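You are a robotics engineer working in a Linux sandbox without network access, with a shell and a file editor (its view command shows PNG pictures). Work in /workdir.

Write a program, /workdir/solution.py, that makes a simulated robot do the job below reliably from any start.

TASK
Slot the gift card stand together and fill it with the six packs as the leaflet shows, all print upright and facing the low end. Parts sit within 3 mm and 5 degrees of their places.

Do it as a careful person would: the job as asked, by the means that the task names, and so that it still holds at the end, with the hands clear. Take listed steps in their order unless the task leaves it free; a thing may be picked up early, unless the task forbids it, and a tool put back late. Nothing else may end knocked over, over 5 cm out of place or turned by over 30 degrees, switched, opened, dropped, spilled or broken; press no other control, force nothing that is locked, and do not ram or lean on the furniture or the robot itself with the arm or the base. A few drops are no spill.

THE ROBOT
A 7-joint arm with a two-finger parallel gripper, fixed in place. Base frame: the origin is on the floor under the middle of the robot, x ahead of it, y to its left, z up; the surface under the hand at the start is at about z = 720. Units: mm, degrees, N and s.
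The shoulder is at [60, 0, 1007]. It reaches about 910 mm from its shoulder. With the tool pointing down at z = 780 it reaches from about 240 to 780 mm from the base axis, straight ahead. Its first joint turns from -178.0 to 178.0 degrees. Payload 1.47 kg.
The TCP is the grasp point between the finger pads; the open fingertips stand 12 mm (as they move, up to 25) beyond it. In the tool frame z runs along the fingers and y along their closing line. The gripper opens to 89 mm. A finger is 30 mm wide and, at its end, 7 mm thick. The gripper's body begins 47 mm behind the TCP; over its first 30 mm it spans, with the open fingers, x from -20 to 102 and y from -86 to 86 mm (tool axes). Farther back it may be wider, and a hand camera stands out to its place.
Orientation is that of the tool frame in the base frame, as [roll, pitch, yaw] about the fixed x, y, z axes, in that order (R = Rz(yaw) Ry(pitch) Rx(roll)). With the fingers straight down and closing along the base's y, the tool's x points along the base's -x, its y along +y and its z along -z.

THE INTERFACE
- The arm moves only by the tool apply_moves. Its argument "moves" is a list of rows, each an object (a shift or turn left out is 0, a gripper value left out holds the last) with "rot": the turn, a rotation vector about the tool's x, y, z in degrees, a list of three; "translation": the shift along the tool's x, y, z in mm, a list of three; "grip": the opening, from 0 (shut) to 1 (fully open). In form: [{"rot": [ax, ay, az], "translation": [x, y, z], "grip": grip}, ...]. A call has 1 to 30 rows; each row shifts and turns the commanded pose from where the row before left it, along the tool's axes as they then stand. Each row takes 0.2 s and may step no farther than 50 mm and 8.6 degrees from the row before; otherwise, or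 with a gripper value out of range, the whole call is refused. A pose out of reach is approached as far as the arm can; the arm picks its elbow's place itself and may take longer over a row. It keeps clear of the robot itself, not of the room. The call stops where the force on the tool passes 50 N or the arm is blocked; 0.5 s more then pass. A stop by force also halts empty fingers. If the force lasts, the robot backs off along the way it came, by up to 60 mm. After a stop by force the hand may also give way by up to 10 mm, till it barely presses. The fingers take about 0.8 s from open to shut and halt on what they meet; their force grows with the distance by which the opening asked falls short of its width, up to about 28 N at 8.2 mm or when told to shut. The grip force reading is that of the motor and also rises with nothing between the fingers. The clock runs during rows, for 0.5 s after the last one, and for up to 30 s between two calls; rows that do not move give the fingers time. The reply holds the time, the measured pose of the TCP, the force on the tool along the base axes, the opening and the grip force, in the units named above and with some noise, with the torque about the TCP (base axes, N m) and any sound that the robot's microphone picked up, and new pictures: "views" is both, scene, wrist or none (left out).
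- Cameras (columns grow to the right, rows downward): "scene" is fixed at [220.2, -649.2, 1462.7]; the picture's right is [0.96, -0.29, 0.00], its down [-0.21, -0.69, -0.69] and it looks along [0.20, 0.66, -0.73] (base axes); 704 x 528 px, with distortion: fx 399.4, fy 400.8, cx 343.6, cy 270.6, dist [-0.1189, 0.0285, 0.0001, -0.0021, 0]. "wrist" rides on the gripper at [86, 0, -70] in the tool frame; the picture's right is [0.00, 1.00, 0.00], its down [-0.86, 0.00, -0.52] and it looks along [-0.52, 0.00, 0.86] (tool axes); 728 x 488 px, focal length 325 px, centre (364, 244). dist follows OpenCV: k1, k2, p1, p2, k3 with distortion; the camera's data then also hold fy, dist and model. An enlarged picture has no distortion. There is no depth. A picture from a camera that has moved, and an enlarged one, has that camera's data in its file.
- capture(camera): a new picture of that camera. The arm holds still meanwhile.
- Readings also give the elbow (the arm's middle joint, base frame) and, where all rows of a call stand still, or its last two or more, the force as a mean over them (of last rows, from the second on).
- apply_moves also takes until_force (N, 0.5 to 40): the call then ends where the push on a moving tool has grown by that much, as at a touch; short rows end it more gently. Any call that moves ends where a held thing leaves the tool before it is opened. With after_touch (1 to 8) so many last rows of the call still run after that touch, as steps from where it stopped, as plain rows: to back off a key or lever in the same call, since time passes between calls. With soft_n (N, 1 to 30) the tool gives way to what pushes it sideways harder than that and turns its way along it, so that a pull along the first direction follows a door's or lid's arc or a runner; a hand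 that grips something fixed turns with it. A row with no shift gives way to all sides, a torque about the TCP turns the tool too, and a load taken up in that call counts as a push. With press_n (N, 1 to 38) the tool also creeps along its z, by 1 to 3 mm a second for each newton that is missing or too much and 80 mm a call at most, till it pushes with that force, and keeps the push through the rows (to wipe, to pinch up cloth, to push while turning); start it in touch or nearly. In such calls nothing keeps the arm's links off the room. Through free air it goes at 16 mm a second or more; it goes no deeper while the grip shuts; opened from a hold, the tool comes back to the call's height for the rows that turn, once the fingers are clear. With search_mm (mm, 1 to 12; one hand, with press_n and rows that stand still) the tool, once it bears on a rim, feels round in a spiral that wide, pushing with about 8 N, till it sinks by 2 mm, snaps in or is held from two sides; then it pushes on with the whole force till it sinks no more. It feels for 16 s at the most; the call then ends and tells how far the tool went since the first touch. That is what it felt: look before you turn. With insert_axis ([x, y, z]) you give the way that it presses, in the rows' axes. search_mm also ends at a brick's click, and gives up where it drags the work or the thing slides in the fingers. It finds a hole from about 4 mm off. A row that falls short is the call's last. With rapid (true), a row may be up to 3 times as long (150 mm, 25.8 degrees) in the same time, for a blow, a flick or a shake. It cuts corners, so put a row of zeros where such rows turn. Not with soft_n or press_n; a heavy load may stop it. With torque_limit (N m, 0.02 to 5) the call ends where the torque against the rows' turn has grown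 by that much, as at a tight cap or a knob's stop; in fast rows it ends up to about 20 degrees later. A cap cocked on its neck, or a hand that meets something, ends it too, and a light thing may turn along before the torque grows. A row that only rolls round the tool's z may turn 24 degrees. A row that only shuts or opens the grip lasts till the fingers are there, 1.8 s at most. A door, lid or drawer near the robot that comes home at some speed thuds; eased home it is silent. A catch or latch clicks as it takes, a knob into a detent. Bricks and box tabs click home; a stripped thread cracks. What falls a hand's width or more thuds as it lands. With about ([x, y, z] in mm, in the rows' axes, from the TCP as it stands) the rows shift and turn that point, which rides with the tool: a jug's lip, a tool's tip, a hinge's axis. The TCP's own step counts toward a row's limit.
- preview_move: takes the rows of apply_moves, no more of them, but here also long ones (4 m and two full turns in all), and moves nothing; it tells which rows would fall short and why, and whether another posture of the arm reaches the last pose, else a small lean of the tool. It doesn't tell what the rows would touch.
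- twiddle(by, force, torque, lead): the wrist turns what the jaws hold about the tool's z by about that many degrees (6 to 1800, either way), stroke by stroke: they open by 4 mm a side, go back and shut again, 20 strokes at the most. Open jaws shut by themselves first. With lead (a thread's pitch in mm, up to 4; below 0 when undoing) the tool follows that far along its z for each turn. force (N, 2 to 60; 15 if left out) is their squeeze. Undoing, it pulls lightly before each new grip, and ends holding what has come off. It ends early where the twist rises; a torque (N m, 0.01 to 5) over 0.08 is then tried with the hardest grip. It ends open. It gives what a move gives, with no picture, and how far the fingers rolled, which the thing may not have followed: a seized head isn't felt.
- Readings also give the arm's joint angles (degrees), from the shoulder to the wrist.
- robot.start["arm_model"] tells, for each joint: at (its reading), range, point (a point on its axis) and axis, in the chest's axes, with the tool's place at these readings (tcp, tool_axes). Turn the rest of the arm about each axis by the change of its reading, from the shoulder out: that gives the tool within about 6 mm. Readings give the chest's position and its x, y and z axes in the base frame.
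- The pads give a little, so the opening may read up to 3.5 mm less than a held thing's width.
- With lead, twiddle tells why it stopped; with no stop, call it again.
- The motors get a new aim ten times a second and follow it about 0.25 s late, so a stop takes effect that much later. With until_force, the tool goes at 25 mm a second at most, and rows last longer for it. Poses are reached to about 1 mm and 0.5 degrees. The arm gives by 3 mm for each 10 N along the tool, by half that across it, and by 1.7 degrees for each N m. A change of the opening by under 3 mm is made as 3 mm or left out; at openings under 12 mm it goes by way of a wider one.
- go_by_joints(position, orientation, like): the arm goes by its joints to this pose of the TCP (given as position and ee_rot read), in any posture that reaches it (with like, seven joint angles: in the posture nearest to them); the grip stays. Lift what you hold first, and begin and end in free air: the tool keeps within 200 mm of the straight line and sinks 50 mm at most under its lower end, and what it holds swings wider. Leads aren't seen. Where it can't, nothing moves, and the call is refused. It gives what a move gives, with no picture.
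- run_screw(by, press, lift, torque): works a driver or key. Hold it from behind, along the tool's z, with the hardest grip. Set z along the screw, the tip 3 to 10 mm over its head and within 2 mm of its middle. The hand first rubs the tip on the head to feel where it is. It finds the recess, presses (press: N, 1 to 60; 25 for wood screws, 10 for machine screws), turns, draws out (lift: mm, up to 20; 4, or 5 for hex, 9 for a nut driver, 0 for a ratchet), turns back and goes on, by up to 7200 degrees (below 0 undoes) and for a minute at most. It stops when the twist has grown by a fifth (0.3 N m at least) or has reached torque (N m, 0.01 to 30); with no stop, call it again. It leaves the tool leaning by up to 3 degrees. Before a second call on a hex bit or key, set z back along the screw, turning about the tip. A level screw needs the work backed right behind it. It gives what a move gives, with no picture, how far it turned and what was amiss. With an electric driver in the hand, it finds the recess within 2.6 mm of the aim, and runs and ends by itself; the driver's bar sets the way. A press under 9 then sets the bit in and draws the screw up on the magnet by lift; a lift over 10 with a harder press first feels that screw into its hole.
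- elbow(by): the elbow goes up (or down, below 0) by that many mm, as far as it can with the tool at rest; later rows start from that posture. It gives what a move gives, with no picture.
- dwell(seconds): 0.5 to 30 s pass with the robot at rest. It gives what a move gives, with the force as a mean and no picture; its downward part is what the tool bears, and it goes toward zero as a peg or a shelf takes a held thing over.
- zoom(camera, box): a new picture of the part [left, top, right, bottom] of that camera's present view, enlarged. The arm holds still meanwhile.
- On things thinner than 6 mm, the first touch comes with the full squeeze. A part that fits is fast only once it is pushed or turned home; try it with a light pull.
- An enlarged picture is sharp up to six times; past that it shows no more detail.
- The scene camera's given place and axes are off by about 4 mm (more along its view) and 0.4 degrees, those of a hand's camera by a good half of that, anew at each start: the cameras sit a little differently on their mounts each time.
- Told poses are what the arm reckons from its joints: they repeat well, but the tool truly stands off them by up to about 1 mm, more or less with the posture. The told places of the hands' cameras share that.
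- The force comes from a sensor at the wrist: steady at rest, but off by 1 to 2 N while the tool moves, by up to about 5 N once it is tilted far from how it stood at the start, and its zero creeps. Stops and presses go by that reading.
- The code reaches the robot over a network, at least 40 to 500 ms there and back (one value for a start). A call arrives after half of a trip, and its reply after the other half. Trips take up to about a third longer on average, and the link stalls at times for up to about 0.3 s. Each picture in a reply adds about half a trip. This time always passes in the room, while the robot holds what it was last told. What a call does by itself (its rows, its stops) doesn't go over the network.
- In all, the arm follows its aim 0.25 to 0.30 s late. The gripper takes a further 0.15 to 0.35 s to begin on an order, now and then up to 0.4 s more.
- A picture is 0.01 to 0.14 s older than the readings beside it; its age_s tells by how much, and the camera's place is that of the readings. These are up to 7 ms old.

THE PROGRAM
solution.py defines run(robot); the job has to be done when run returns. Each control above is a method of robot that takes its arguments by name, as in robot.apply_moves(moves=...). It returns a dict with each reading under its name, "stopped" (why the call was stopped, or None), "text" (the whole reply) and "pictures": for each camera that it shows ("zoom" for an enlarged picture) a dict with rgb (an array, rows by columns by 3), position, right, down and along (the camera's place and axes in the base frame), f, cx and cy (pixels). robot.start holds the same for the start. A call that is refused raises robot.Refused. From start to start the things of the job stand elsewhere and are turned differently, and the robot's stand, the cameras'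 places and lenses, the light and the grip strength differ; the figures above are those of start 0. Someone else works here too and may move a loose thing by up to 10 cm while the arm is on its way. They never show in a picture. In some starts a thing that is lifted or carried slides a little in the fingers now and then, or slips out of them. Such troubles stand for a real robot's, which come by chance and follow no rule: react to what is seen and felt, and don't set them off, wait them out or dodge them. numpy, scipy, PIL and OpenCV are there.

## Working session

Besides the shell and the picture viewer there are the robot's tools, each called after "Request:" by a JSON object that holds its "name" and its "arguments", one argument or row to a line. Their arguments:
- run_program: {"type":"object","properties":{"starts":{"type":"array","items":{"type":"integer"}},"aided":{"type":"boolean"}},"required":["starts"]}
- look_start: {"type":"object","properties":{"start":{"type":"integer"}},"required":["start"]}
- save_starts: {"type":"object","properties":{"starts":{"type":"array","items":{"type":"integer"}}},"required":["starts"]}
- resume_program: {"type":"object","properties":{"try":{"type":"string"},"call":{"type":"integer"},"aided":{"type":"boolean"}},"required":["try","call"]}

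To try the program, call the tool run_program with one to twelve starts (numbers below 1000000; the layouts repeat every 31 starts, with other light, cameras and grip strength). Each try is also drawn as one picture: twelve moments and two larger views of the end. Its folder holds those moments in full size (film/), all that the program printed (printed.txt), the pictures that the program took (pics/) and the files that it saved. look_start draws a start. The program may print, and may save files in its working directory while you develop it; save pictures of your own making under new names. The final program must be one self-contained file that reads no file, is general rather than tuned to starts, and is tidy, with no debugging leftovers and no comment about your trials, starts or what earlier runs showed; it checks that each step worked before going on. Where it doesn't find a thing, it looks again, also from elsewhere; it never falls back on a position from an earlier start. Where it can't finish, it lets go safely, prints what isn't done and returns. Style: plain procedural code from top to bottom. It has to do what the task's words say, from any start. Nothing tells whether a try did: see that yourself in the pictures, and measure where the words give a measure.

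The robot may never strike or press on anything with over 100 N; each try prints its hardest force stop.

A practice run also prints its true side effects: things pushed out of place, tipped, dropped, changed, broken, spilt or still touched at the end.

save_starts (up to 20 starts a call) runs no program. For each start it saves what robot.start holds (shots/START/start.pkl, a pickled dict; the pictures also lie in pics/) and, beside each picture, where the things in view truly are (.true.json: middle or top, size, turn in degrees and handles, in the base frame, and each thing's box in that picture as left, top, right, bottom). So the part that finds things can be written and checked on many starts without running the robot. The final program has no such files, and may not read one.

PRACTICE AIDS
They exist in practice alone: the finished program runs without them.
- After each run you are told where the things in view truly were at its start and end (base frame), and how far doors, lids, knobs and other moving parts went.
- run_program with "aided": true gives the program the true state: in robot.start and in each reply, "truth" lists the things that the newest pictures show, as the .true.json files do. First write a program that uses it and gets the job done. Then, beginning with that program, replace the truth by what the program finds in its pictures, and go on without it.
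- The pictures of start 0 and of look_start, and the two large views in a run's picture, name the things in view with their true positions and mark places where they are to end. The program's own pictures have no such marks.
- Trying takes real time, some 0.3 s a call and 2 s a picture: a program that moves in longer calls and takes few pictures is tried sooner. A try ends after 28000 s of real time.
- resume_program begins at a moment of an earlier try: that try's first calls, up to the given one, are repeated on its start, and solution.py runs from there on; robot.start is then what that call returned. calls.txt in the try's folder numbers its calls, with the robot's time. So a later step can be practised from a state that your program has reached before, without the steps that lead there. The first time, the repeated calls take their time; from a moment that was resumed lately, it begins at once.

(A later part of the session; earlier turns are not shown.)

```bash
cd /workdir && cat src/d_vision.py src/e_colour.py
```

```text
# ---------------------------------------------------------------- pictures

def make_view(data, tool, opening):
    told = np.eye(4)
    told[:3] = np.c_[data["right"], data["down"], data["along"], data["position"]]
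    image = cv2.GaussianBlur(data["rgb"].astype(np.float32), (0, 0), 0.8) + 8
    return SimpleNamespace(told=told, f=data["f"], centre=np.array([data["cx"], data["cy"]]), image=image,
                           light=np.log(image), size=np.array(image.shape[1::-1]), maps={},
                           hand=solids(tool, hand_boxes(opening)[:10]))


def enlarged(middle, half):
    reply = state.robot.zoom(camera="wrist", box=np.r_[middle - half, middle + half].round().astype(int).tolist())
    return make_view(reply["pictures"]["zoom"], state.tool, max(0, state.reading["grip_width"]))


def picture(points=None):
    """A wrist picture, enlarged round the points if there are any."""
    whole = state.whole_view
    middle = half = whole.size / 2
    if points is not None:
        seen = apply(inv(state.tool @ CAMERA @ state.mount), points)
        pixels = np.clip(whole.centre + whole.f * seen[:, :2] / np.maximum(seen[:, 2:], 10), 0, whole.size)
        half = half * np.clip(((np.ptp(pixels, axis=0) + 50) / whole.size).max(), 0.3, 1)
        middle = np.clip((pixels.min(0) + pixels.max(0)) / 2, half, whole.size - half)
    return enlarged(middle, half)


def eye(view):
    return view.told @ state.mount


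def project(view, points):
    """Pixels of points that are given in the camera's own frame."""
    return view.centre + view.f * points[..., :2] / np.maximum(points[..., 2:], 1)


def in_picture(view, pixels, border=0):
    return ((pixels > border) & (pixels < view.size - border)).all(-1)


def read(image, pixels):
    """The image's values at the pixels, zero outside it."""
    flat = np.clip(pixels.reshape(-1, 2) - 0.5, -5, 5000).astype(np.float32)
    values = np.concatenate([cv2.remap(image, flat[None, k:k + 30000], None, cv2.INTER_LINEAR)[0]
                             for k in range(0, len(flat), 30000)])
    return values.reshape(pixels.shape[:-1] + image.shape[2:])


def blocked(start, points, group, grow=0.0):
    """Which of the points the solids hide from start."""
    centres, axes, half = group
    origin = np.einsum("bi,bij->bj", start - centres, axes)
    rays = np.einsum("pi,bij->pbj", points - start, axes) + 1e-9
    low, high = (-half - grow - origin) / rays, (half + grow - origin) / rays
    enter, leave = np.minimum(low, high).max(2), np.maximum(low, high).min(2)
    return ((enter < leave) & (leave > 0) & (enter < 1)).any(1)


def hidden(view, item, points):
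    """Which of these room points other things or the hand hide."""
    others = [solids(other.pose, other.boxes) for other in world.values()
              if other is not item and other.pose is not None and other.kind not in ("board", "room")]
    behind_hand = blocked(eye(view)[:3, 3], points, view.hand, 0 if item is state.held else 0.8)
    return behind_hand | blocked(eye(view)[:3, 3], points, joined(others), 0.8) if others else behind_hand


# ---------------------------------------------------------------- fitting edges

def edge_samples(view, item):
    """Visible points on the thing's edges in its own frame, and the edges' normals in the picture."""
    to_camera = inv(eye(view)) @ item.pose
    starts, spans = item.edges[:, 0], item.edges[:, 1] - item.edges[:, 0]
    lengths = norm(spans, axis=1)
    distances = norm(apply(to_camera, starts + spans / 2), axis=1)
    counts = np.clip(lengths * view.f / distances / 6, 2, 50).astype(int)
    index = np.repeat(np.arange(len(counts)), counts)
    share = np.concatenate([(np.arange(count) + 0.5) / count for count in counts])
    points = starts[index] + spans[index] * (0.5 + (share - 0.5) * (1 - 2 / lengths[index]))[:, None]
    seen = apply(to_camera, points)
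    pixels = project(view, seen)
    along = project(view, apply(to_camera, points + 0.1 * spans[index] / lengths[index, None])) - pixels
    keep = in_picture(view, pixels, 4) & (seen[:, 2] > 15) & (norm(along, axis=1) * seen[:, 2] > 0.015 * view.f)
    points, along = points[keep], along[keep]
    placed = apply(item.pose, points)
    keep = ~hidden(view, item, placed) & ~blocked(eye(view)[:3, 3], placed, solids(item.pose, item.boxes), -0.02)
    return points[keep], along[keep, ::-1] * (1, -1) / norm(along[keep], axis=1, keepdims=True)


def edge_strength(view, pixels, normals, blur):
    """How clearly the picture has edges with these normals at these pixels, from 0 to 1."""
    if blur not in view.maps:
        dx, dy = (cv2.Sobel(view.light, -1, *order, scale=1 / 8) for order in ((1, 0), (0, 1)))
        doubled = np.dstack([(dx * dx - dy * dy).sum(2), 2 * (dx * dy).sum(2)])
        view.maps[blur] = cv2.GaussianBlur(doubled / (norm(doubled, axis=2, keepdims=True) + 0.002), (0, 0), blur)
    wanted = np.c_[normals[:, 0] ** 2 - normals[:, 1] ** 2, 2 * normals[:, 0] * normals[:, 1]]
    return np.maximum(0, (read(view.maps[blur], pixels) * wanted).sum(-1))


def edge_offsets(view, pixels, normals, radius):
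    """How far along each normal the likeliest edge lies, and how steep it is."""
    steps = np.arange(-radius - 1, radius + 1.01, 0.5)
    line = pixels[:, None] + normals[:, None] * steps[:, None]
    profile = sum(read(view.image, line + side * normals[:, None, ::-1] * (1, -1)) for side in (-2, 0, 2))
    slope = norm((profile[:, 2:] - profile[:, :-2]) / (profile.mean(1, keepdims=True) + 1), axis=2)
    before, middle, after = slope[:, :-2], slope[:, 1:-1], slope[:, 2:]
    steps = steps[2:-2]
    merit = ((middle >= before) & (middle >= after)) * np.sqrt(middle) * np.exp(-0.5 * (steps / radius) ** 2)
    best = np.arange(len(pixels)), merit.argmax(1)
    fine = 0.25 * (before - after)[best] / ((before - 2 * middle + after)[best] - 1e-6)
    return steps[best[1]] + np.clip(fine, -0.5, 0.5), middle[best] * (merit[best] > 0)


def pixel_slopes(view, item, points, normals):
    """Pixels, depths, and the change along the normals per mm and degree of the thing and of the camera."""
    to_camera = inv(eye(view)) @ item.pose
    seen = apply(to_camera, points)
    pull = np.c_[normals, -(normals * seen[:, :2]).sum(1) / seen[:, 2]] * view.f / seen[:, 2:]
    own = pull @ to_camera[:3, :3]
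    return (project(view, seen), seen[:, 2], np.c_[own, np.radians(np.cross(points - item.pivot, own))],
            -np.c_[pull, np.radians(np.cross(seen, pull))])


def nudged(item, changes):
    """The thing's pose after each row of shifts and turns about its pivot."""
    return item.pose @ shift(*item.pivot) @ frames(changes) @ shift(*-item.pivot)


def refine(items, views, spread, radii=(3, 2, 2), mount_spread=1e-4):
    """Moves the things, and the camera on its mount, so that their edges meet those in the pictures."""
    stiffness = 1 / np.concatenate([np.broadcast_to(s, 6) for s in [spread] * len(items) + [mount_spread]]).clip(1e-4) ** 2
    moved = np.zeros(len(stiffness))
    for radius in radii:
        rows, offsets, noises = [np.zeros((0, len(moved)))], [[]], [[]]
        for (k, item), view in product(enumerate(items), views):
            points, normals = edge_samples(view, item)
            if len(points):
                pixels, depths, own, camera = pixel_slopes(view, item, points, normals)
                offset, slope = edge_offsets(view, pixels, normals, radius)
                row = np.zeros((len(points), len(moved)))
                row[:, 6 * k:6 * k + 6], row[:, -6:] = own, camera
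                found = slope > 0.025
                rows.append(row[found])
                offsets.append(offset[found])
                noises.append(np.hypot(np.maximum(0.5, radius / 5), 0.2 * view.f / depths[found]))
        rows, offsets, noises = np.vstack(rows), np.concatenate(offsets), np.concatenate(noises)
        step = np.zeros(len(moved))
        for _ in range(6):
            weighted = rows.T / (noises ** 2 + (offsets - rows @ step) ** 2) / 2
            step = np.linalg.solve(weighted @ rows + np.diag(stiffness), weighted @ offsets - stiffness * moved)
        moved += step
        for k, item in enumerate(items):
            item.pose = nudged(item, step[None, 6 * k:6 * k + 6])[0]
        state.mount = state.mount @ frame(*step[-6:].reshape(2, 3))


def weighted_samples(item, views, ranges):
    """Edge samples of each view, weighted by how much they tell about the shifts and turns in the ranges."""
    samples = [(view, *edge_samples(view, item)) for view in views]
    samples = [sample for sample in samples if len(sample[1])]
    slopes = [pixel_slopes(view, item, points, normals)[2] * ranges for view, points, normals in samples]
    spread = inv(sum(slope.T @ slope for slope in slopes) + 100 * np.eye(6))
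    weights = [((slope @ spread) * slope).sum(1) ** 0.5 for slope in slopes]
    total = sum(weight.sum() for weight in weights) + 0.2
    return [(*sample, weight / total) for sample, weight in zip(samples, weights)]


def support(item, views, ranges=(3, 3, 3, 2, 2, 2)):
    """How well the pictures show the thing's edges where it is taken to be, from 0 to 1."""
    return sum(edge_strength(view, pixel_slopes(view, item, points, normals)[0], normals, 0.7) @ weights
               for view, points, normals, weights in weighted_samples(item, views, ranges))


def locate(item, views, ranges, slack=(0.5, 0.5, 0.5, 0.3, 0.3, 0.3), budget=6000):
    """Searches the ranges (shifts and turns in the thing's own frame) for its edges. Returns the support.

    The pose that the thing was taken to have wins unless another is clearly better.
    """
    ranges = np.array(ranges, float)
    samples = weighted_samples(item, views, ranges)
    if not samples:
        return 0.0
    rates = np.sqrt(sum(weights @ pixel_slopes(view, item, *rest)[2] ** 2 for view, *rest, weights in samples))
    for blur in (1, 1.5, 2, 3, 4, 6, 9, 13):
        counts = 2 * np.round(ranges * rates / (1.5 * blur)).astype(int) + 1
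        if counts.prod() <= budget:
            break
    changes = np.array(list(product(*(np.linspace(-r, r, n) * (n > 1) for r, n in zip(ranges, counts)))))
    poses = nudged(item, changes)
    scores = np.zeros(len(poses))
    for (view, points, normals, weights), first in product(samples, range(0, len(poses), 2000)):
        every = 1 + len(points) // 300
        to_camera = inv(eye(view)) @ poses[first:first + 2000]
        seen = points[::every] @ to_camera[:, :3, :3].transpose(0, 2, 1) + to_camera[:, None, :3, 3]
        strengths = edge_strength(view, project(view, seen), normals[::every], blur)
        scores[first:first + 2000] += strengths @ weights[::every] * every
    refine([item], views, np.maximum(ranges / 6, slack))
    results = [(support(item, views, ranges) + 0.04, item.pose)]
    while len(results) < 4 and scores.max() > 0:
        best = scores.argmax()
        scores[norm((changes - changes[best]) * rates, axis=1) < 2.5 * blur] = 0
        item.pose = poses[best]
        refine([item], views, np.maximum(ranges / 2, slack), [r for r in (13, 9, 6, 4, 3) if r <= 2 * blur + 1] + [2, 2])
        results.append((support(item, views, ranges), item.pose))
    item.pose = max(results, key=lambda result: result[0])[1]
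    return support(item, views, ranges)


# ---------------------------------------------------------------- finding by colour

def tints(view):
    """Each pixel's nearest entry in TINTS, or -1 where it is too dark to tell."""
    if "tints" not in view.maps:
        light = view.light - state.grey
        tint = light[..., ::2] - light[..., 1:2]
        nearest = np.argmin([norm(tint - np.float32(centre), axis=2) for centre in TINTS.values()], 0)
        view.maps["tints"] = np.where(view.light.max(2) > np.log(42), nearest, -1)
    return view.maps["tints"]


def tinted(view, *names):
    return np.isin(tints(view), [list(TINTS).index(name) for name in names]).astype(np.float32)


def balance_white(views):
    """Takes the commonest pale colour, which is the table's, for grey."""
    light = np.vstack([view.light[::4, ::4].reshape(-1, 3) for view in views])
    light = light[light.min(1) > np.log(70)]
    tint = light[:, ::2] - light[:, 1:2]
    centre = np.zeros(2)
    for radius in (0.25, 0.15, 0.08, 0.05):
        centre = np.median(tint[norm(tint - centre, axis=1) < radius], 0)
    state.grey = np.float32([centre[0], 0, centre[1]])


def find_board(views):
    """The pose of the cork oblong that grey table lies round, up to a half turn, and how clearly it shows."""
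    cell = 8
    xs = np.arange(-1200, 1200, cell)
    plane = np.dstack([*np.meshgrid(xs, xs), np.full((len(xs), len(xs)), TABLE + 9)])
    cork, grey = (np.max([read(tinted(view, name), project(view, apply(inv(eye(view)), plane))) for view in views], 0)
                  for name in ("cork", "grey"))
    offsets = np.dstack([*np.meshgrid(*[np.arange(-58, 59) * cell] * 2), np.zeros((117, 117))])
    best = (-1, None)
    for yaw in range(0, 180, 2):
        outside = (abs(apply(rot_z(-yaw), offsets)[..., :2]) - (370, 150)).max(2)
        inner, ring = outside < 0, (outside > 0) & (outside < 50)
        score = (cv2.filter2D(cork, -1, np.float32(inner / inner.sum()), borderType=cv2.BORDER_CONSTANT)
                 * cv2.filter2D(grey, -1, np.float32(ring / ring.sum()), borderType=cv2.BORDER_CONSTANT))
        if score.max() > best[0]:
            best = (score.max(), shift(*plane.reshape(-1, 3)[score.argmax()]) @ rot_z(yaw))
    return best


def evidence(view, name, blur):
    """A picture that is positive on the thing's colour, negative on the background and zero on what may hide it."""
    item = world[name]
    tint = name if item.kind == "pack" else item.kind
    size = int(view.f / 45) | 1
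    own = cv2.morphologyEx(tinted(view, tint), cv2.MORPH_OPEN, np.ones((2, 2)))
    own = cv2.morphologyEx(own, cv2.MORPH_CLOSE, cv2.getStructuringElement(cv2.MORPH_ELLIPSE, (size, size)))
    image = np.where(own > 0, 1, -0.6 * tinted(view, "cork", "grey", "divider") - 0.1).astype(np.float32)
    groups = [solids(other.pose, other.boxes) for other in world.values()
              if other is not item and other.pose is not None and other.kind == tint]
    for centre, axes, half in zip(*joined(groups + [view.hand])):
        seen = apply(inv(eye(view)), centre + np.array(list(product((-1, 1), repeat=3))) * half @ axes.T)
        if seen[:, 2].min() > 5:
            cv2.fillConvexPoly(image, cv2.convexHull(project(view, seen).astype(np.int32)), 0)
    return cv2.GaussianBlur(image, (0, 0), blur * view.f / 325)


def face_samples(item):
    """Points on the thing's faces, with normals as long as the area that each stands for."""
    points, normals = [], []
    for corners, axis, end in product(item.boxes, range(3), range(2)):
        sizes = corners[1] - corners[0]
        counts = np.ceil(sizes / (9 if item.kind == "pack" else 20)).astype(int)
        lines = [corners[0, k] + (np.arange(counts[k]) + 0.5) / counts[k] * sizes[k] for k in range(3)]
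        lines[axis] = [corners[end, axis]]
        face = list(product(*lines))
        if sizes.prod() / sizes[axis] > 100 and (item.kind == "pack" or axis == 1):
            points += face
            normals += [np.eye(3)[axis] * (2 * end - 1) * sizes.prod() / sizes[axis] / len(face)] * len(face)
    return np.array(points), np.array(normals)


def coverage(item, poses, views, images):
    """For each pose, the evidence that the thing's outline takes in, in square mm a picture."""
    points, normals = face_samples(item)
    total = np.zeros(len(poses))
    for view, image in zip(views, images):
        to_camera = inv(eye(view)) @ poses
        turned = to_camera[:, :3, :3].transpose(0, 2, 1)
        seen = points @ turned + to_camera[:, None, :3, 3]
        area = np.maximum(0, -((normals @ turned) * seen).sum(2) / norm(seen, axis=2))
        total += (read(image, project(view, seen)) * area).sum(1)
    return total / len(views)


def find_by_colour(name, views):
    """Searches the whole work area for the thing. Sets its pose and returns the support of its edges."""
    item, board = world[name], world["board"].pose
    grid = apply(board, list(product(range(-560, 500, 12), range(-270, 320, 12), range(0, 150, 20))))
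    coarse, fine = ([evidence(view, name, blur) for view in views] for blur in (5, 1.2))
    votes = sum(read(image, project(view, apply(inv(eye(view)), grid))) for view, image in zip(views, coarse))
    middle = (item.boxes[:, 0].min(0) + item.boxes[:, 1].max(0)) / 2
    rests = [np.eye(4), rot_x(90), rot_y(90)] if item.kind == "pack" else [np.eye(4), rot_x(90), rot_x(-90)]
    random = np.random.default_rng(0)
    results = []
    for _ in range(3):
        spot = grid[votes.argmax()]
        votes[norm(grid - spot, axis=1) < 70] = -np.inf
        for rest in rests:
            changes = np.c_[spot + random.normal(0, 12, (400, 3)), np.zeros((400, 2)), random.uniform(-180, 180, 400)]
            poses = frames(changes) @ rest
            for scale in (8, 6, 4, 3, 2, 1.5, 1):
                scores = coverage(item, poses @ shift(*-middle), views, coarse if scale > 6 else fine)
                poses = poses[np.argsort(-scores)[:10]]
                poses = np.vstack([poses, np.repeat(poses, 15, 0) @ frames(random.normal(0, scale * 0.6, (150, 6)))])
            results.append((scores.max(), poses[0] @ shift(*-middle)))
    results.sort(key=lambda result: -result[0])
    fits = []
    for score, item.pose in results[:3]:
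        if score > 0.7 * results[0][0] > 0:
            refine([item], views, (5, 5, 5, 6, 6, 6), (6, 4, 3, 2, 2))
            fits.append((support(item, views), item.pose))
    best, item.pose = max(fits, key=lambda fit: fit[0], default=(0.0, None))
    return best


def read_print(name, views):
    """Turns the pack's frame so that its label is on the upper half of its front, as far as the pictures tell."""
    item = world[name]
    turns = (np.eye(4), rot_y(180), rot_z(180), rot_x(180))
    patch = list(product(range(-15, 16, 2), [-9], range(12, 23, 2)))
    pale = np.full(4, np.nan)
    for k, turn in enumerate(turns):
        pose, readings = item.pose @ turn, []
        points = apply(pose, patch)
        for view in views:
            ray = eye(view)[:3, 3] - points.mean(0)
            pixels = project(view, apply(inv(eye(view)), points))
            clear = in_picture(view, pixels, 2) & ~hidden(view, item, points)
            facing = -pose[:3, 1] @ ray / norm(ray)
            if facing > 0.25 and clear.mean() > 0.8:
                readings.append((facing * view.f / norm(ray), 1 - read(tinted(view, name), pixels[clear]).mean()))
        if readings:
            pale[k] = max(readings)[1]
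    misfit = [np.nansum(abs(pale[[k, k ^ 1, k ^ 2, k ^ 3]] - (1, 0.35, 0, 0))) for k in range(4)]
    best = np.argmin(misfit + np.array([0, 0.1, 0.05, 0.15]) - 0.1 * np.array([(item.pose @ t)[2, 2] for t in turns]))
    if not item.label_seen or pale[best] > 0.75:
        item.pose, item.label_seen = item.pose @ turns[best], pale[best] > 0.75
    trace("print", name, pale.round(2), best, item.label_seen)
```

```bash
cd /workdir && cat src/f_survey.py src/g_track.py
```

```text
# ---------------------------------------------------------------- looking round

def view_pose(target, azimuth, pitch, distance):
    """The tool pose whose camera sees the target clear of the fingers, looking that way and that far from plumb."""
    pose = rot_z(azimuth) @ rot_y(203 - pitch)
    ray = apply(rot_z(azimuth) @ rot_y(-pitch), (0, 0, -distance))
    pose[:3, 3] = target - ray - pose[:3, :3] @ CAMERA[:3, 3]
    return pose


def look_at(target, side, pitch, distance):
    """Points the camera at the target, as nearly as it can from that many degrees beside the robot's line to it."""
    azimuth = heading(target - state.shoulder) + side
    changes = sorted(product(range(-60, 61, 15), (0, -10, 10, 20), (0, 60, 140)),
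                     key=lambda change: abs(change[0]) + 1.5 * abs(change[1]) + change[2] / 3)
    poses = [view_pose(target, azimuth + turn, pitch + lean, distance + back) for turn, lean, back in changes]
    joints, reached = inverse(poses)
    others = obstacles()
    for pose, angles in zip(np.array(poses)[reached], joints[reached]):
        if abs(angles[6]) < 168 and room_along([pose], [angles], state.opening, others, state.held) > 25:
            if travel(pose):
                return True
    return False


def views_of(point, sides, pitch=28, distance=400, points=None):
    return [picture(points) for side in sides if look_at(point, side, pitch, distance)]


def find_kit():
    """Looks down from high up until the board shows, and puts board, base and panels into the world."""
    slide(shift(0, 0, max(0, 1120 - state.tool[2, 3])) @ state.tool, 30)
    world["table"] = block("room", box(2000, 2000, (0, TABLE + 280)), np.eye(4))
    views, clarity = [], 0
    for azimuth in (-10, 40, -55, 85, 15):
        goal = view_pose(apply(shift(*state.shoulder[:2], 0) @ rot_z(azimuth), (560, 0, TABLE)), azimuth - 25, 20, 640)
        if not views:
            note(state.robot.go_by_joints(position=goal[:3, 3].tolist(), like=inverse(goal)[0][0].tolist(), orientation=(
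                Rotation.from_matrix(goal[:3, :3]).as_euler("xyz", degrees=True).tolist())))
        else:
            travel(goal)
        views.append(picture())
        if len(views) > 1:
            balance_white(views)
            clarity, pose = find_board(views)
            trace("board", clarity)
            if clarity > 0.35:
                break
    if clarity < 0.2:
        return False
    centre = pose[:3, 3]
    view = min(views, key=lambda v: norm(project(v, apply(inv(eye(v)), centre)) - v.size * (0.5, 0.35)))
    base = world["base"] = stand_base()
    fits = []
    for turn in (0, 180):
        base.pose = pose @ rot_z(turn) @ shift(0, 0, 16)
        fits.append((locate(base, [view], (30, 30, 0, 0, 0, 5)), base.pose, pose @ rot_z(turn)))
    trace("base", [round(fit[0], 2) for fit in fits])
    _, base.pose, pose = max(fits, key=lambda fit: fit[0])
    world["board"] = kit_board()
    world["board"].pose = pose
    world["table"].boxes = box(2000, 2000, (TABLE - 100, TABLE))[None]
    world["unseen"] = block("room", box(700, 400, (0, 165)), pose)
    world["behind"] = block("room", box(700, (200, 700), (0, 270)), pose)
    return True


def calibrate():
    """Finds how the camera sits on its mount from pictures of the base from several sides."""
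    base = world["base"]
    views, seen = [], []
    for side, pitch in ((-70, 22), (-20, 45), (110, 20), (60, 38), (20, 12)):
        if look_at(apply(base.pose, (0, 0, 20)), side, pitch, 290):
            view = picture(apply(base.pose, corners_of(base) * 1.25))
            if locate(base, [view], (24, 24, 8, 0, 0, 3)) > 0.55 or find_base([view]):
                views.append(view)
                seen.append(inv(eye(view)) @ base.pose)
    if len(views) < 3:
        return False
    points = corners_of(base)

    def misfit(values):
        mount, pose = frames(values.reshape(2, 6))
        errors = [apply(view.told @ mount @ local, points) - apply(base.pose @ pose, points)
                  for view, local in zip(views, seen)]
        return np.r_[np.ravel(errors), values[:6] / (4, 4, 6, 0.3, 0.3, 0.3)]

    state.mount, pose = frames(least_squares(misfit, np.zeros(12), loss="cauchy", f_scale=2).x.reshape(2, 6))
    base.pose = levelled(base.pose @ pose)
    refine([base], views, (3, 3, 3, 0.05, 0.05, 1), (4, 3, 2, 2), (3, 3, 3, 0.4, 0.4, 0.4))
    trace("mount", state.mount[:3, 3].round(1), turn_of(state.mount).round(2), len(views), support(base, views))
    return support(base, views) > 0.55


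def levelled(pose):
    return shift(*pose[:3, 3]) @ rot_z(heading(pose[:2, 0]))


def find_base(views):
    """Searches widely for a base that is no longer where it was."""
    base = world["base"]
    before = base.pose
    if locate(base, views[:2], (110, 110, 0, 0, 0, 35), (1, 1, 2, 0.3, 0.3, 1), 60000) > 0.55:
        return True
    base.pose = before
    return False


def overview():
    """Pictures of the whole board and the table round it."""
    spots = ((200, -40, 35), (-120, 60, 40), (-330, 40, 40), (-330, 40, -40), (-120, 60, -40), (200, -40, -35))
    return [view for u, v, side in spots for view in views_of(apply(world["board"].pose, (u, v, 20)), [side], 28, 420)]


def survey():
    """Finds the board exactly, and the panels, the leaflet and the packs."""
    board, base = world["board"], world["base"]
    board.pose[2, 3] = base.pose[2, 3] - 16
    views = overview()
    for name, u in RACK.items():
        item = world[name] = (side_panel() if "side" in name else cross_panel("header", 152, 40) if name == "header"
                              else cross_panel("front", 36, 12) if name == "front" else cross_panel("divider", 64, 40))
        item.pose = board.pose @ shift(u, -40, 0) @ rot_z(90 if item.kind == "side" else -90)
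    rough = board.pose
    locate(board, views, (20, 20, 0, 0, 0, 2.5), (1, 1, 0, 0, 0, 0.3))
    for name in RACK:
        world[name].pose = board.pose @ inv(rough) @ world[name].pose
    for name in RACK:
        clarity = locate(world[name], views, (4, 1, 0, 0, 0, 0), (1, 0.5, 0, 0.3, 0, 0.3))
        trace(name, clarity, off(name, board.pose))
    del world["unseen"]
    sheet = world["leaflet"] = leaflet()
    sheet.pose = board.pose @ shift(-200, 260, -4)
    if locate(sheet, views[1:5], (160, 80, 0, 0, 0, 20), (1, 1, 1, 0.5, 0.1, 0.5), 40000) > 0.45:
        world["behind"].boxes[0, 0, 1] = 330
    else:
        del world["leaflet"]
    trace("leaflet", support(sheet, views), (inv(board.pose) @ sheet.pose)[:3, 3].round(), turn_of(inv(board.pose) @ sheet.pose).round(1))
    for name in PACKS:
        world[name] = block("pack", box(29, 9, 42.5))
    for name in PACKS:
        clarity = find_by_colour(name, views)
        if clarity < 0.4:
            world[name].pose = None
        trace(name, clarity)
    for name in PACKS:
        if world[name].pose is not None:
            read_print(name, views)
            trace(name, off(name, board.pose))


# ---------------------------------------------------------------- keeping track

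def place_of(name):
    """Where the part belongs; a plain panel may stand there either way round."""
    item, place = world[name], world["base"].pose @ PLACES[name]
    plain = item.kind in ("divider", "front") and item.pose is not None
    return place @ rot_z(180) if plain and item.pose[:3, 0] @ place[:3, 0] < 0 else place


def in_place(name):
    if world[name].pose is None or world[name] is state.held:
        return False
    error = inv(place_of(name)) @ world[name].pose
    middle = corners_of(world[name]).mean(0)
    return norm(apply(error, middle) - middle) < 3 and norm(turn_of(error)) < 4


def check_base(views):
    """Measures the base again and carries the parts that stand in it along. False where it is not seen."""
    base = world["base"]
    before = base.pose
    clarity = locate(base, views, (3, 3, 0, 0, 0, 1), (1, 1, 0.3, 0.02, 0.02, 0.3))
    trace("  base", clarity, moved(before, base.pose))
    if clarity < 0.5:
        base.pose = before
        if not find_base(views):
            return False
        trace("  BASE MOVED", moved(before, base.pose))
    for item in world.values():
        if item.placed:
            item.pose = base.pose @ inv(before) @ item.pose
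    return True


def refind_base():
    """Looks for the base from farther off."""
    centre = apply(world["base"].pose, (0, 0, 30))
    return any(check_base(views_of(centre, sides, 30, 400)) for sides in ((0, 45), (-45, 90)))


def refind(name):
    """Looks for a part that is not where it was taken to be: first near by, then all over."""
    item = world[name]
    item.placed = item.label_seen = False
    views = []
    if item.pose is not None:
        spot = np.r_[item.pose[:2, 3], TABLE + 40]
        item.pose = None
        world["unseen"] = block("room", box(170, 170, (0, 130)), shift(*spot))
        views = views_of(spot, (-50, 0, 50), 28, 380)
        del world["unseen"]
    clarity = find_by_colour(name, views) if views else 0
    if clarity < 0.5:
        item.pose = None
        views += overview()
        clarity = find_by_colour(name, views)
    trace("  refind", name, clarity, item.pose is not None and off(name, world["board"].pose))
    if clarity < 0.35:
        item.pose = None
    elif item.kind == "pack":
        read_print(name, views)
    return item.pose is not None


def check_stand(names):
    """Looks at the stand from the front and measures the named parts; what is unclear, from a second side too."""
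    base, views = world["base"], []
    names = [name for name in names if world[name].placed]
    centre = apply(base.pose, (0, 0, 70))
    facing = wrap(heading(base.pose[:2, 1]) - heading(centre - state.shoulder))
    for side in sorted((facing - 35, facing + 35), key=lambda side: -side * state.reading["joint angles"][6]):
        views += views_of(centre, [side], 45, 290, apply(base.pose, list(product((-100, 100), (-70, 70), (-16, 180)))))
        if not views or not (check_base(views) or refind_base()):
            continue
        clarities = {}
        for name in names:
            item = world[name]
            item.pose = place_of(name)
            ranges = {"side": (2, 1, 0, 10, 0, 0), "pack": (2, 2, 3, 6, 0, 0)}.get(item.kind, (1, 0, 6, 0, 3, 0))
            clarities[name] = locate(item, views, ranges)
            trace("  placed", name, clarities[name], off(name, place_of(name)))
        if all(clarities[name] > 0.5 and in_place(name) for name in names):
            return
        if len(views) > 1:
            for name in names:
                if clarities[name] < 0.4:
                    refind(name)
                    world[name].placed = in_place(name)


def check_hold(views):
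    """Measures how the held thing sits in the fingers. False where it is gone."""
    item = state.held
    if state.reading["grip_width"] < state.opening - 3.6:
        return False
    across = abs(item.in_hand[1, :3]) > 0.7
    before = item.pose
    clarity = locate(item, views, np.r_[6 * ~across, 7 * across], np.r_[0.4 * across, 0.3 * ~across])
    if clarity < 0.5:
        item.pose = before
        clarity = locate(item, views, np.r_[16 * ~across, 25 * across], np.r_[0.4 * across, 0.3 * ~across], 30000)
    trace("  hold", clarity, moved(before @ shift(*item.pivot), item.pose @ shift(*item.pivot)))
    if clarity < 0.35:
        item.pose = before
    item.in_hand = inv(state.tool) @ item.pose
    return True


def hand_views():
    """The whole picture and, since a held panel shows only its edge, the middle strip enlarged."""
    size = state.whole_view.size
    strips = [] if state.held.kind == "pack" else [enlarged(size * (0.5, row), size / 4) for row in (0.25, 0.75)]
    return [picture()] + strips
```

```bash
cd /workdir && cat src/h_plan.py src/i_move.py src/j_run.py src/z_trace.py
```

```text
# ---------------------------------------------------------------- choosing holds

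def grasp(x, z, tilt, width, camera_turn=0, turn=0, roll=0):
    """A hold with the fingertips at x, z that leans towards +x by tilt, all turned about the thing's upright.

    A hand that comes rolled sideways reaches farther, and the thing lines up with the fingers as they close.
    """
    tip = rot_z(turn) @ shift(x, 0, z) @ rot_y(180 + tilt) @ rot_z(camera_turn)
    rolled = tip @ shift(0, 0, -width / 2 * abs(sin(roll))) @ rot_x(roll)
    return SimpleNamespace(pose=backed(tip, tip_length(width)), taking=backed(rolled, tip_length(width)), width=width)


def final_holds(name):
    """Holds that leave room for the hand in the stand, best first."""
    item = world[name]
    top = item.boxes[:, 1, 2].max()
    if item.kind == "pack":
        return [grasp(16 * cos(tilt) - 7, top - 24, tilt, 58, 180, -90) for tilt in (20, 28, 12, 36, 45, 4)]
    if item.kind == "side":
        return [grasp(30, 78, tilt, 4) for tilt in (0, -10, -20)]
    if item.kind == "header":
        return [grasp(x, top - 36, tilt, 4, 180, turn) for x, tilt in ((38, 15), (38, 25), (30, 11), (0, 18), (-10, 21))
                for turn in (0, 180)]
    return [grasp(78.5 + 16 * cos(tilt), top - 4 - 16 * sin(tilt), tilt, 4, 0, turn)
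            for turn in (0, 180) for tilt in (62, 55, 48, 40, 30)]


def other_holds(rolls=(0,)):
    """Holds from all round a pack, across its width and across its thickness."""
    holds = []
    for tilt, camera_turn in product(range(-165, 181, 15), (180, 0)):
        x, z = np.clip([1.5 * sin(tilt), 1.5 * cos(tilt)], -1, 1)
        beyond = np.sign(x) * (16 * abs(cos(tilt)) - 7) * (abs(x) > 0.5)
        holds += [grasp(beyond, 19 * z + along, tilt, 58, camera_turn, -90, roll)
                  for along, roll in (product((0, 22, -22), rolls) if abs(z) < 0.5 else [(0, 0)])]
        holds.append(grasp(12 * x, 19 * z, tilt, 18, camera_turn))
    return holds


def entry(name):
    """How far above its place a part is clear of what it goes into."""
    return {"side": 14, "header": 64, "divider": 64, "front": 36, "pack": 44}[world[name].kind]


def waiting_pose(name, goal):
    """Where a part waits before it goes in: above its place and towards the low end."""
    away = -16 * world["base"].pose[:3, 1] * (world[name].kind not in ("side", "header"))
    return shift(*away) @ raised(goal, entry(name) + 14)


def room_to_hold(tool, width, others):
    """The room that the hand has to come to this pose, close and lift, or to do the same backwards."""
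    if tool[2, 2] > -cos(66):
        return -np.inf
    closed = gap_between(solids(tool, hand_boxes(width)), others)
    poses = [backed(tool, 55), backed(tool, 25), tool, raised(tool, 35)]
    return min(closed, clearance(poses, width + 16, others)) if closed > 0 else closed


def room_to_fit(name, goal, hold, others):
    tool = goal @ hold.pose
    return clearance([waiting_pose(name, tool), raised(tool, entry(name)), tool, backed(tool, 45)], hold.width + 10, others)


def untried(name, pose, holds):
    """The holds that have not yet failed on the part at this pose."""
    return [hold for hold in holds if not any(norm(pose @ hold.taking - tool) < 3 and norm(turn_of(inv(tool) @ pose @ hold.taking)) < 3
                                              for tool in world[name].failed)]


def plan_fit(name, pose, others, at_stand):
    """The hold and the goal that take the part from this pose straight into its place, or None."""
    place = world["base"].pose @ PLACES[name]
    goals = [place, place @ rot_z(180)] if world[name].kind in ("divider", "front") else [place]
    for margin, hold, goal in product((3, 0.8), untried(name, pose, final_holds(name)), goals):
        if room_to_hold(pose @ hold.taking, hold.width, others) > margin and room_to_fit(name, goal, hold, at_stand) > 0.8:
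            return hold, goal
    return None


def free_spots(name):
    """Places on the board with room round them, the handiest first."""
    board = world["board"].pose
    others = obstacles([name])
    standing = obstacles([name, "board"])
    spots = []
    for u, v in product(range(-320, 321, 20), range(-100, 101, 20)):
        pose = board @ shift(u, v, 0)
        if abs(u) > 170 and gap_between(solids(pose, box(36, 36, (2, 90))[None]), others) > 0.5:
            room = gap_between(solids(pose, box(70, 70, (2, 90))[None]), standing)
            reach = norm(pose[:2, 3] - state.shoulder[:2])
            spots.append((abs(reach - 470) + 0.1 * norm(pose[:2, 3] - world[name].pose[:2, 3]) - 4 * room, pose))
    chosen = []
    for _, pose in sorted(spots, key=lambda spot: spot[0]):
        if all(norm(pose[:3, 3] - other[:3, 3]) > 70 for other in chosen):
            chosen.append(pose)
    return chosen[:5]


def usable_holds(pose, others):
    """The holds that can take a pack at this pose, roomy and upright ones first."""
    for rolls in ((0,), (7, -7), (12, -12)):
        rooms = [(room_to_hold(pose @ hold.taking, hold.width, others), hold) for hold in other_holds(rolls)]
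        rooms.sort(key=lambda entry: 4 * (pose @ entry[1].pose)[2, 2] - min(entry[0], 6))
        if max(room for room, _ in rooms) > 0.8:
            break
    return [hold for room, hold in rooms if room > 0.8]


def built(without):
    """The obstacles as they will be once the stand is built, with some extra room round its panels."""
    walls = [solids(place_of(panel), world[panel].boxes + [[-5], [5]]) for panel in PANELS]
    return joined(walls + [obstacles(PANELS + tuple(without))])


def plan_rest(name, pose, spots, others, moves):
    """A hold and a resting pose from which so many more moves take a pack into its place, or None."""
    holds, later = untried(name, pose, usable_holds(pose, others)), built([name])
    rests = [shift(0, 0, 42.5), shift(0, 0, 9) @ rot_z(180) @ rot_x(-90), shift(0, 0, 9) @ rot_x(90)]
    for rest, spot, yaw in product(rests, spots, (0, 45, -45, 90, -90, 135, -135, 180)):
        goal = spot @ rot_z(yaw) @ rest
        hold = next((hold for hold in holds if room_to_hold(goal @ hold.pose, hold.width, others) > 1), None)
        if not hold or gap_between(solids(raised(goal, 5), world[name].boxes), others) < 4.5:
            continue
        if moves == 0 or (plan_fit(name, goal, later, obstacles(PACKS)) if moves == 1 else plan_rest(name, goal, spots, later, 1)):
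            return hold, goal
    return None


def plan_aside(name):
    spots, others = free_spots(name), obstacles([name])
    plans = (plan_rest(name, world[name].pose, spots, others, moves) for moves in (1, 2, 0))
    return next(filter(None, plans), None)


def in_the_way(name):
    """The loose packs that keep the hand from the part or from its place, the likeliest first."""
    item = world[name]
    loose = [other for other in PACKS if other != name and not world[other].placed and world[other].pose is not None]
    loose.sort(key=lambda other: min(norm(world[other].pose[:3, 3] - pose[:3, 3]) for pose in (item.pose, place_of(name))))

    def free_without(names):
        others = obstacles([name] + names)
        return usable_holds(item.pose, others) if item.kind == "pack" else plan_fit(name, item.pose, others, others)

    return [other for other in loose if free_without([other])] or loose[:3] * bool(free_without(loose))


# ---------------------------------------------------------------- taking and placing

def take_hold(item, width):
    """Closes on the thing; from then on it moves with the tool. False where the fingers found something else."""
    set_opening(max(0, width - 7))
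    state.opening = width
    trace("  gripped", state.reading["grip_width"], state.reading["gripper_force"])
    if not width - 3.6 < state.reading["grip_width"] < width + 2.5:
        return False
    in_hand = inv(state.tool) @ item.pose
    closing = in_hand[1, :3] * (abs(in_hand[1, :3]) == abs(in_hand[1, :3]).max())
    square = np.cross(in_hand[:3, :3] @ closing / norm(closing), (0, 1, 0))
    pads = np.array([0, 0, tip_length(width) - 12])
    item.in_hand = shift(*pads) @ frame(turn=np.degrees(square)) @ shift(*-pads) @ in_hand
    item.in_hand[1, 3] -= apply(item.in_hand, corners_of(item).mean(0))[1]
    item.pivot = apply(inv(item.in_hand), pads)
    item.pose = state.tool @ item.in_hand
    item.placed = False
    state.held = item
    return True


def let_go():
    """Opens a little and draws the fingers out."""
    if state.held:
        state.held.pivot = np.zeros(3)
    state.held = None
    set_opening(min(89, state.opening + 10))
    trace("  released", forces())
    slide(backed(state.tool, 45), 5)


def pick(name, hold):
    """Takes the part and lifts it. False where it was not there or is turned otherwise than planned."""
    item = world[name]
    height = entry(name) + 12 if item.placed else 35
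    set_opening(hold.width + (16 if in_place(name) or not item.placed else 30))
    if not travel(backed(item.pose @ hold.taking, 55)):
        item.failed.append(item.pose @ hold.taking)
        return False
    before = item.pose
    views = [picture()]
    ranges = (5, 5, 3, 3, 3, 4) if item.kind == "pack" else (1.5, 2.5, 0, 2, 0, 1)
    clarity = locate(item, views, ranges, (0.7, 0.7, 0.3, 0.3, 0.1, 0.3))
    trace("  standoff", clarity, moved(before, item.pose))
    if clarity < 0.5:
        item.pose = before
        slide(backed(state.tool, 40))
        refind(name)
        return False
    if item.kind == "pack":
        read_print(name, views)
    if norm(turn_of(inv(before) @ item.pose)) > 45:
        return False
    goal = (place_of(name) if item.placed and item.kind == "side" else item.pose) @ hold.taking
    slide(backed(goal, 40))
    if not slide(goal, 3, until_force=5) or not take_hold(item, hold.width):
        trace("  PICK FAILED", err(goal), forces())
        item.failed.append(goal)
        let_go()
        refind(name)
        return False
    item.taken_from = item.pose
    slide(raised(state.tool, height), 5)
    return True


def set_down(goal):
    """Stands the held thing at the goal and lets go."""
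    item = state.held
    if not travel(raised(goal, 30) @ inv(item.in_hand)) or not check_hold(hand_views()):
        return False
    slide(raised(goal, 16) @ inv(item.in_hand), 5, until_force=4)
    slide(raised(goal, -1) @ inv(item.in_hand), 1.5, until_force=4)
    trace("  set down", err(goal @ inv(item.in_hand)), forces())
    let_go()
    return True


def come_over_stand(name, local):
    """Brings the held part to its waiting pose, after a look from above the stand's top."""
    item, base = state.held, world["base"]
    for _ in range(3):
        waiting = waiting_pose(name, base.pose @ local)
        top = max(apply(part.pose, corners_of(part))[:, 2].max() for part in world.values() if part.placed or part is base)
        rise = top + 12 - apply(waiting, corners_of(item))[:, 2].min()
        if not any(travel(raised(waiting, max(0, height)) @ inv(item.in_hand)) for height in (rise, rise / 2, 0)):
            return False
        views, before = [picture()], base.pose
        if not check_hold(views) or not (check_base(views) or refind_base()):
            return False
        if norm(base.pose[:3, 3] - before[:3, 3]) < 8:
            return travel(waiting_pose(name, base.pose @ local) @ inv(item.in_hand))
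    return False


def insert(name, goal):
    """Lowers the held part into its place and lets go."""
    item, base = state.held, world["base"]
    local = inv(base.pose) @ goal
    if not come_over_stand(name, local):
        return False
    ahead = -1.2 if item.kind == "divider" else 0

    def tool_at(height, x=0, y=0):
        return base.pose @ shift(x, y, height) @ local @ inv(item.in_hand)

    for x, y in ((0, 0), (0, 0), (1.5, -1), (-1.5, -1), (0, 1.5)):
        views = hand_views()
        if not check_hold(views) or not check_base(views[:1]):
            return False
        slide(tool_at(entry(name) + 12, x, y + ahead), 5, until_force=6)
        slide(tool_at(entry(name) + 2, x, y + ahead), 5, until_force=6)
        trace("  hover", err(tool_at(entry(name) + 2, x, y + ahead)), forces())
        if not ahead or slide(tool_at(25, x, y + ahead), 2.2, until_force=6):
            follow(between(state.tool, tool_at(19, x, y), 2.3) * (entry(name) > 19)
                   + between(tool_at(min(19, entry(name)), x, y), tool_at(0.3), 2.3), until_force=6)
        trace("  down", err(tool_at(0)), forces())
        if not check_hold([picture()]):
            return False
        above = (apply(item.pose, corners_of(item)) - apply(base.pose @ local, corners_of(item)))[:, 2].max()
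        trace("  above", above)
        if above < (4 if item.kind == "side" else 9):
            let_go()
            item.placed = True
            return True
        slide(raised(state.tool, entry(name) + 14 - item.pose[2, 3] + (base.pose @ local)[2, 3]), 3)
    return False


def recover(name):
    """Frees the hand after a failed carry: puts the part back, or looks for it where it has slipped out."""
    item = world[name]
    if state.reading["grip_width"] > state.opening - 3.6 and set_down(item.taken_from):
        return
    trace("  LOST", name, forces())
    let_go()
    refind(name)


def carry(name, plan, put):
    hold, goal = plan
    if not pick(name, hold):
        return False
    if put(goal):
        return True
    recover(name)
    return False


# ---------------------------------------------------------------- the job

def move_aside(name):
    """Tries to move a pack into the open. False where there is no way to."""
    plan = plan_aside(name)
    trace("ASIDE", name, plan and held_as(world[name].pose, plan[0]), plan and moved(world["board"].pose, plan[1]))
    if plan:
        carry(name, plan, set_down)
    return bool(plan)


def make_way(name):
    """Moves the pack itself, or else one that is in the part's way."""
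    return world[name].kind == "pack" and move_aside(name) or any(map(move_aside, in_the_way(name)))


def fit(name):
    """Works on one part until it is seen in its place."""
    item = world[name]
    for _ in range(8):
        if item.pose is None and not refind(name):
            continue
        if in_place(name):
            item.placed = True
            return True
        others = obstacles([name])
        plan = plan_fit(name, item.pose, others, others)
        trace("PART", name, plan and held_as(item.pose, plan[0]))
        if plan:
            if carry(name, plan, lambda goal: insert(name, goal)):
                check_stand(PANELS[:2] if item.kind == "side" else [name])
        elif not make_way(name):
            return False
    return in_place(name)


def run(robot):
    state.robot, state.arm, state.held, state.opening = robot, robot.start["arm_model"], None, 89
    state.chest = shift(*robot.start["chest position"])
    state.shoulder = apply(state.chest, state.arm["point"][0])
    state.mount, state.grey = np.eye(4), np.zeros(3, np.float32)
    world.clear()
    note(robot.start)
    state.whole_view = make_view(robot.start["pictures"]["wrist"], state.tool, 89)
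    if not (find_kit() and calibrate()):
        print("Not done: the stand's base was not found.")
        return
    survey()
    for name in PACKS * 3:
        if world[name].pose is not None and not usable_holds(world[name].pose, built(PACKS)):
            make_way(name)
    for name in PANELS + PACKS:
        if not fit(name):
            break
    check_stand(PANELS + PACKS)
    missing = [name for name in PANELS + PACKS if not in_place(name)]
    print("Not in place: " + ", ".join(missing) if missing else "The stand is built and filled.")




import pickle, copy, time as _time
_log = []
def trace(*a):
    def f(x):
        if isinstance(x, (float, np.floating)): return f"{x:.2f}"
        if isinstance(x, np.ndarray): return "[" + " ".join(f"{v:g}" for v in x.ravel().round(2)) + "]"
        return str(x)
    _log.append(f"{state.reading['t']:6.1f} #{_count[0]} " + " ".join(f(x) for x in a))
def off(name, ref):
    T = inv(ref) @ world[name].pose
    return f"{T[:3,3].round(1).tolist()} {turn_of(T).round(1).tolist()}"
def moved(a, b):
    T = inv(a) @ b
    return f"{T[:3,3].round(1).tolist()} {turn_of(T).round(1).tolist()}"
def held_as(pose, hold):
    t = pose @ hold.pose
    return f"w{hold.width} z{hold.pose[:3,2].round(2).tolist()} cam{hold.pose[:3,0].round(1).tolist()} plumb{np.degrees(np.arccos(-t[2,2])):.0f}"
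def err(goal):
    B = world['base'].pose[:3, :3]
    return f"e{(B.T @ (state.tool[:3,3] - goal[:3,3])).round(1).tolist()} r{(B.T @ turn_of(state.tool @ inv(goal))).round(1).tolist()}"
def forces():
    r = state.reading; B = world['base'].pose[:3, :3]
    return f"F{(B.T @ r.get('mean force', r['contact_force'])).round(1).tolist()} T{(B.T @ r['ft_torque']).round(2).tolist()} w{r['grip_width']} {'STOP' if r['stopped'] else ''}"
_count = [0]; _shots = {}; _spent = {}
class _Wrap:
    def __init__(s, r): s._r = r; s.start = r.start; s.Refused = r.Refused
    def __getattr__(s, n):
        def call(**k):
            t0 = _time.time(); out = getattr(s._r, n)(**k); _count[0] += 1; _spent[n] = _spent.get(n, 0) + _time.time() - t0
            if n == 'zoom':
                _shots[_count[0]] = dict(tool=state.tool.copy(), mount=state.mount.copy(), grey=state.grey, width=state.reading['grip_width'], truth=out.get('truth'),
                    world={a: dict(vars(b)) for a, b in copy.deepcopy(world).items()}, held=[a for a, b in world.items() if b is state.held])
            elif out.get('stopped') or 'reach' in out['text'] or 'sound' in out['text'] or 'heard' in out['text']:
                _log.append(f"       #{_count[0]} {n}: " + ' | '.join(l for l in out['text'].split('\n') if not l.startswith(('t:','position','ee_rot','contact','mean f','ft_','grip','joint','elbow:','chest')))[:150])
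            return out
        return call
_run = run
def run(robot):
    t = _time.time()
    try:
        _run(_Wrap(robot))
    except Exception:
        import traceback; _log.append(traceback.format_exc()); print('CRASH')
    open('log.txt', 'w').write('\n'.join(_log) + '\n'); pickle.dump(_shots, open('shots.pkl', 'wb'))
    print('real', round(_time.time() - t), {a: round(b) for a, b in _spent.items()})
```

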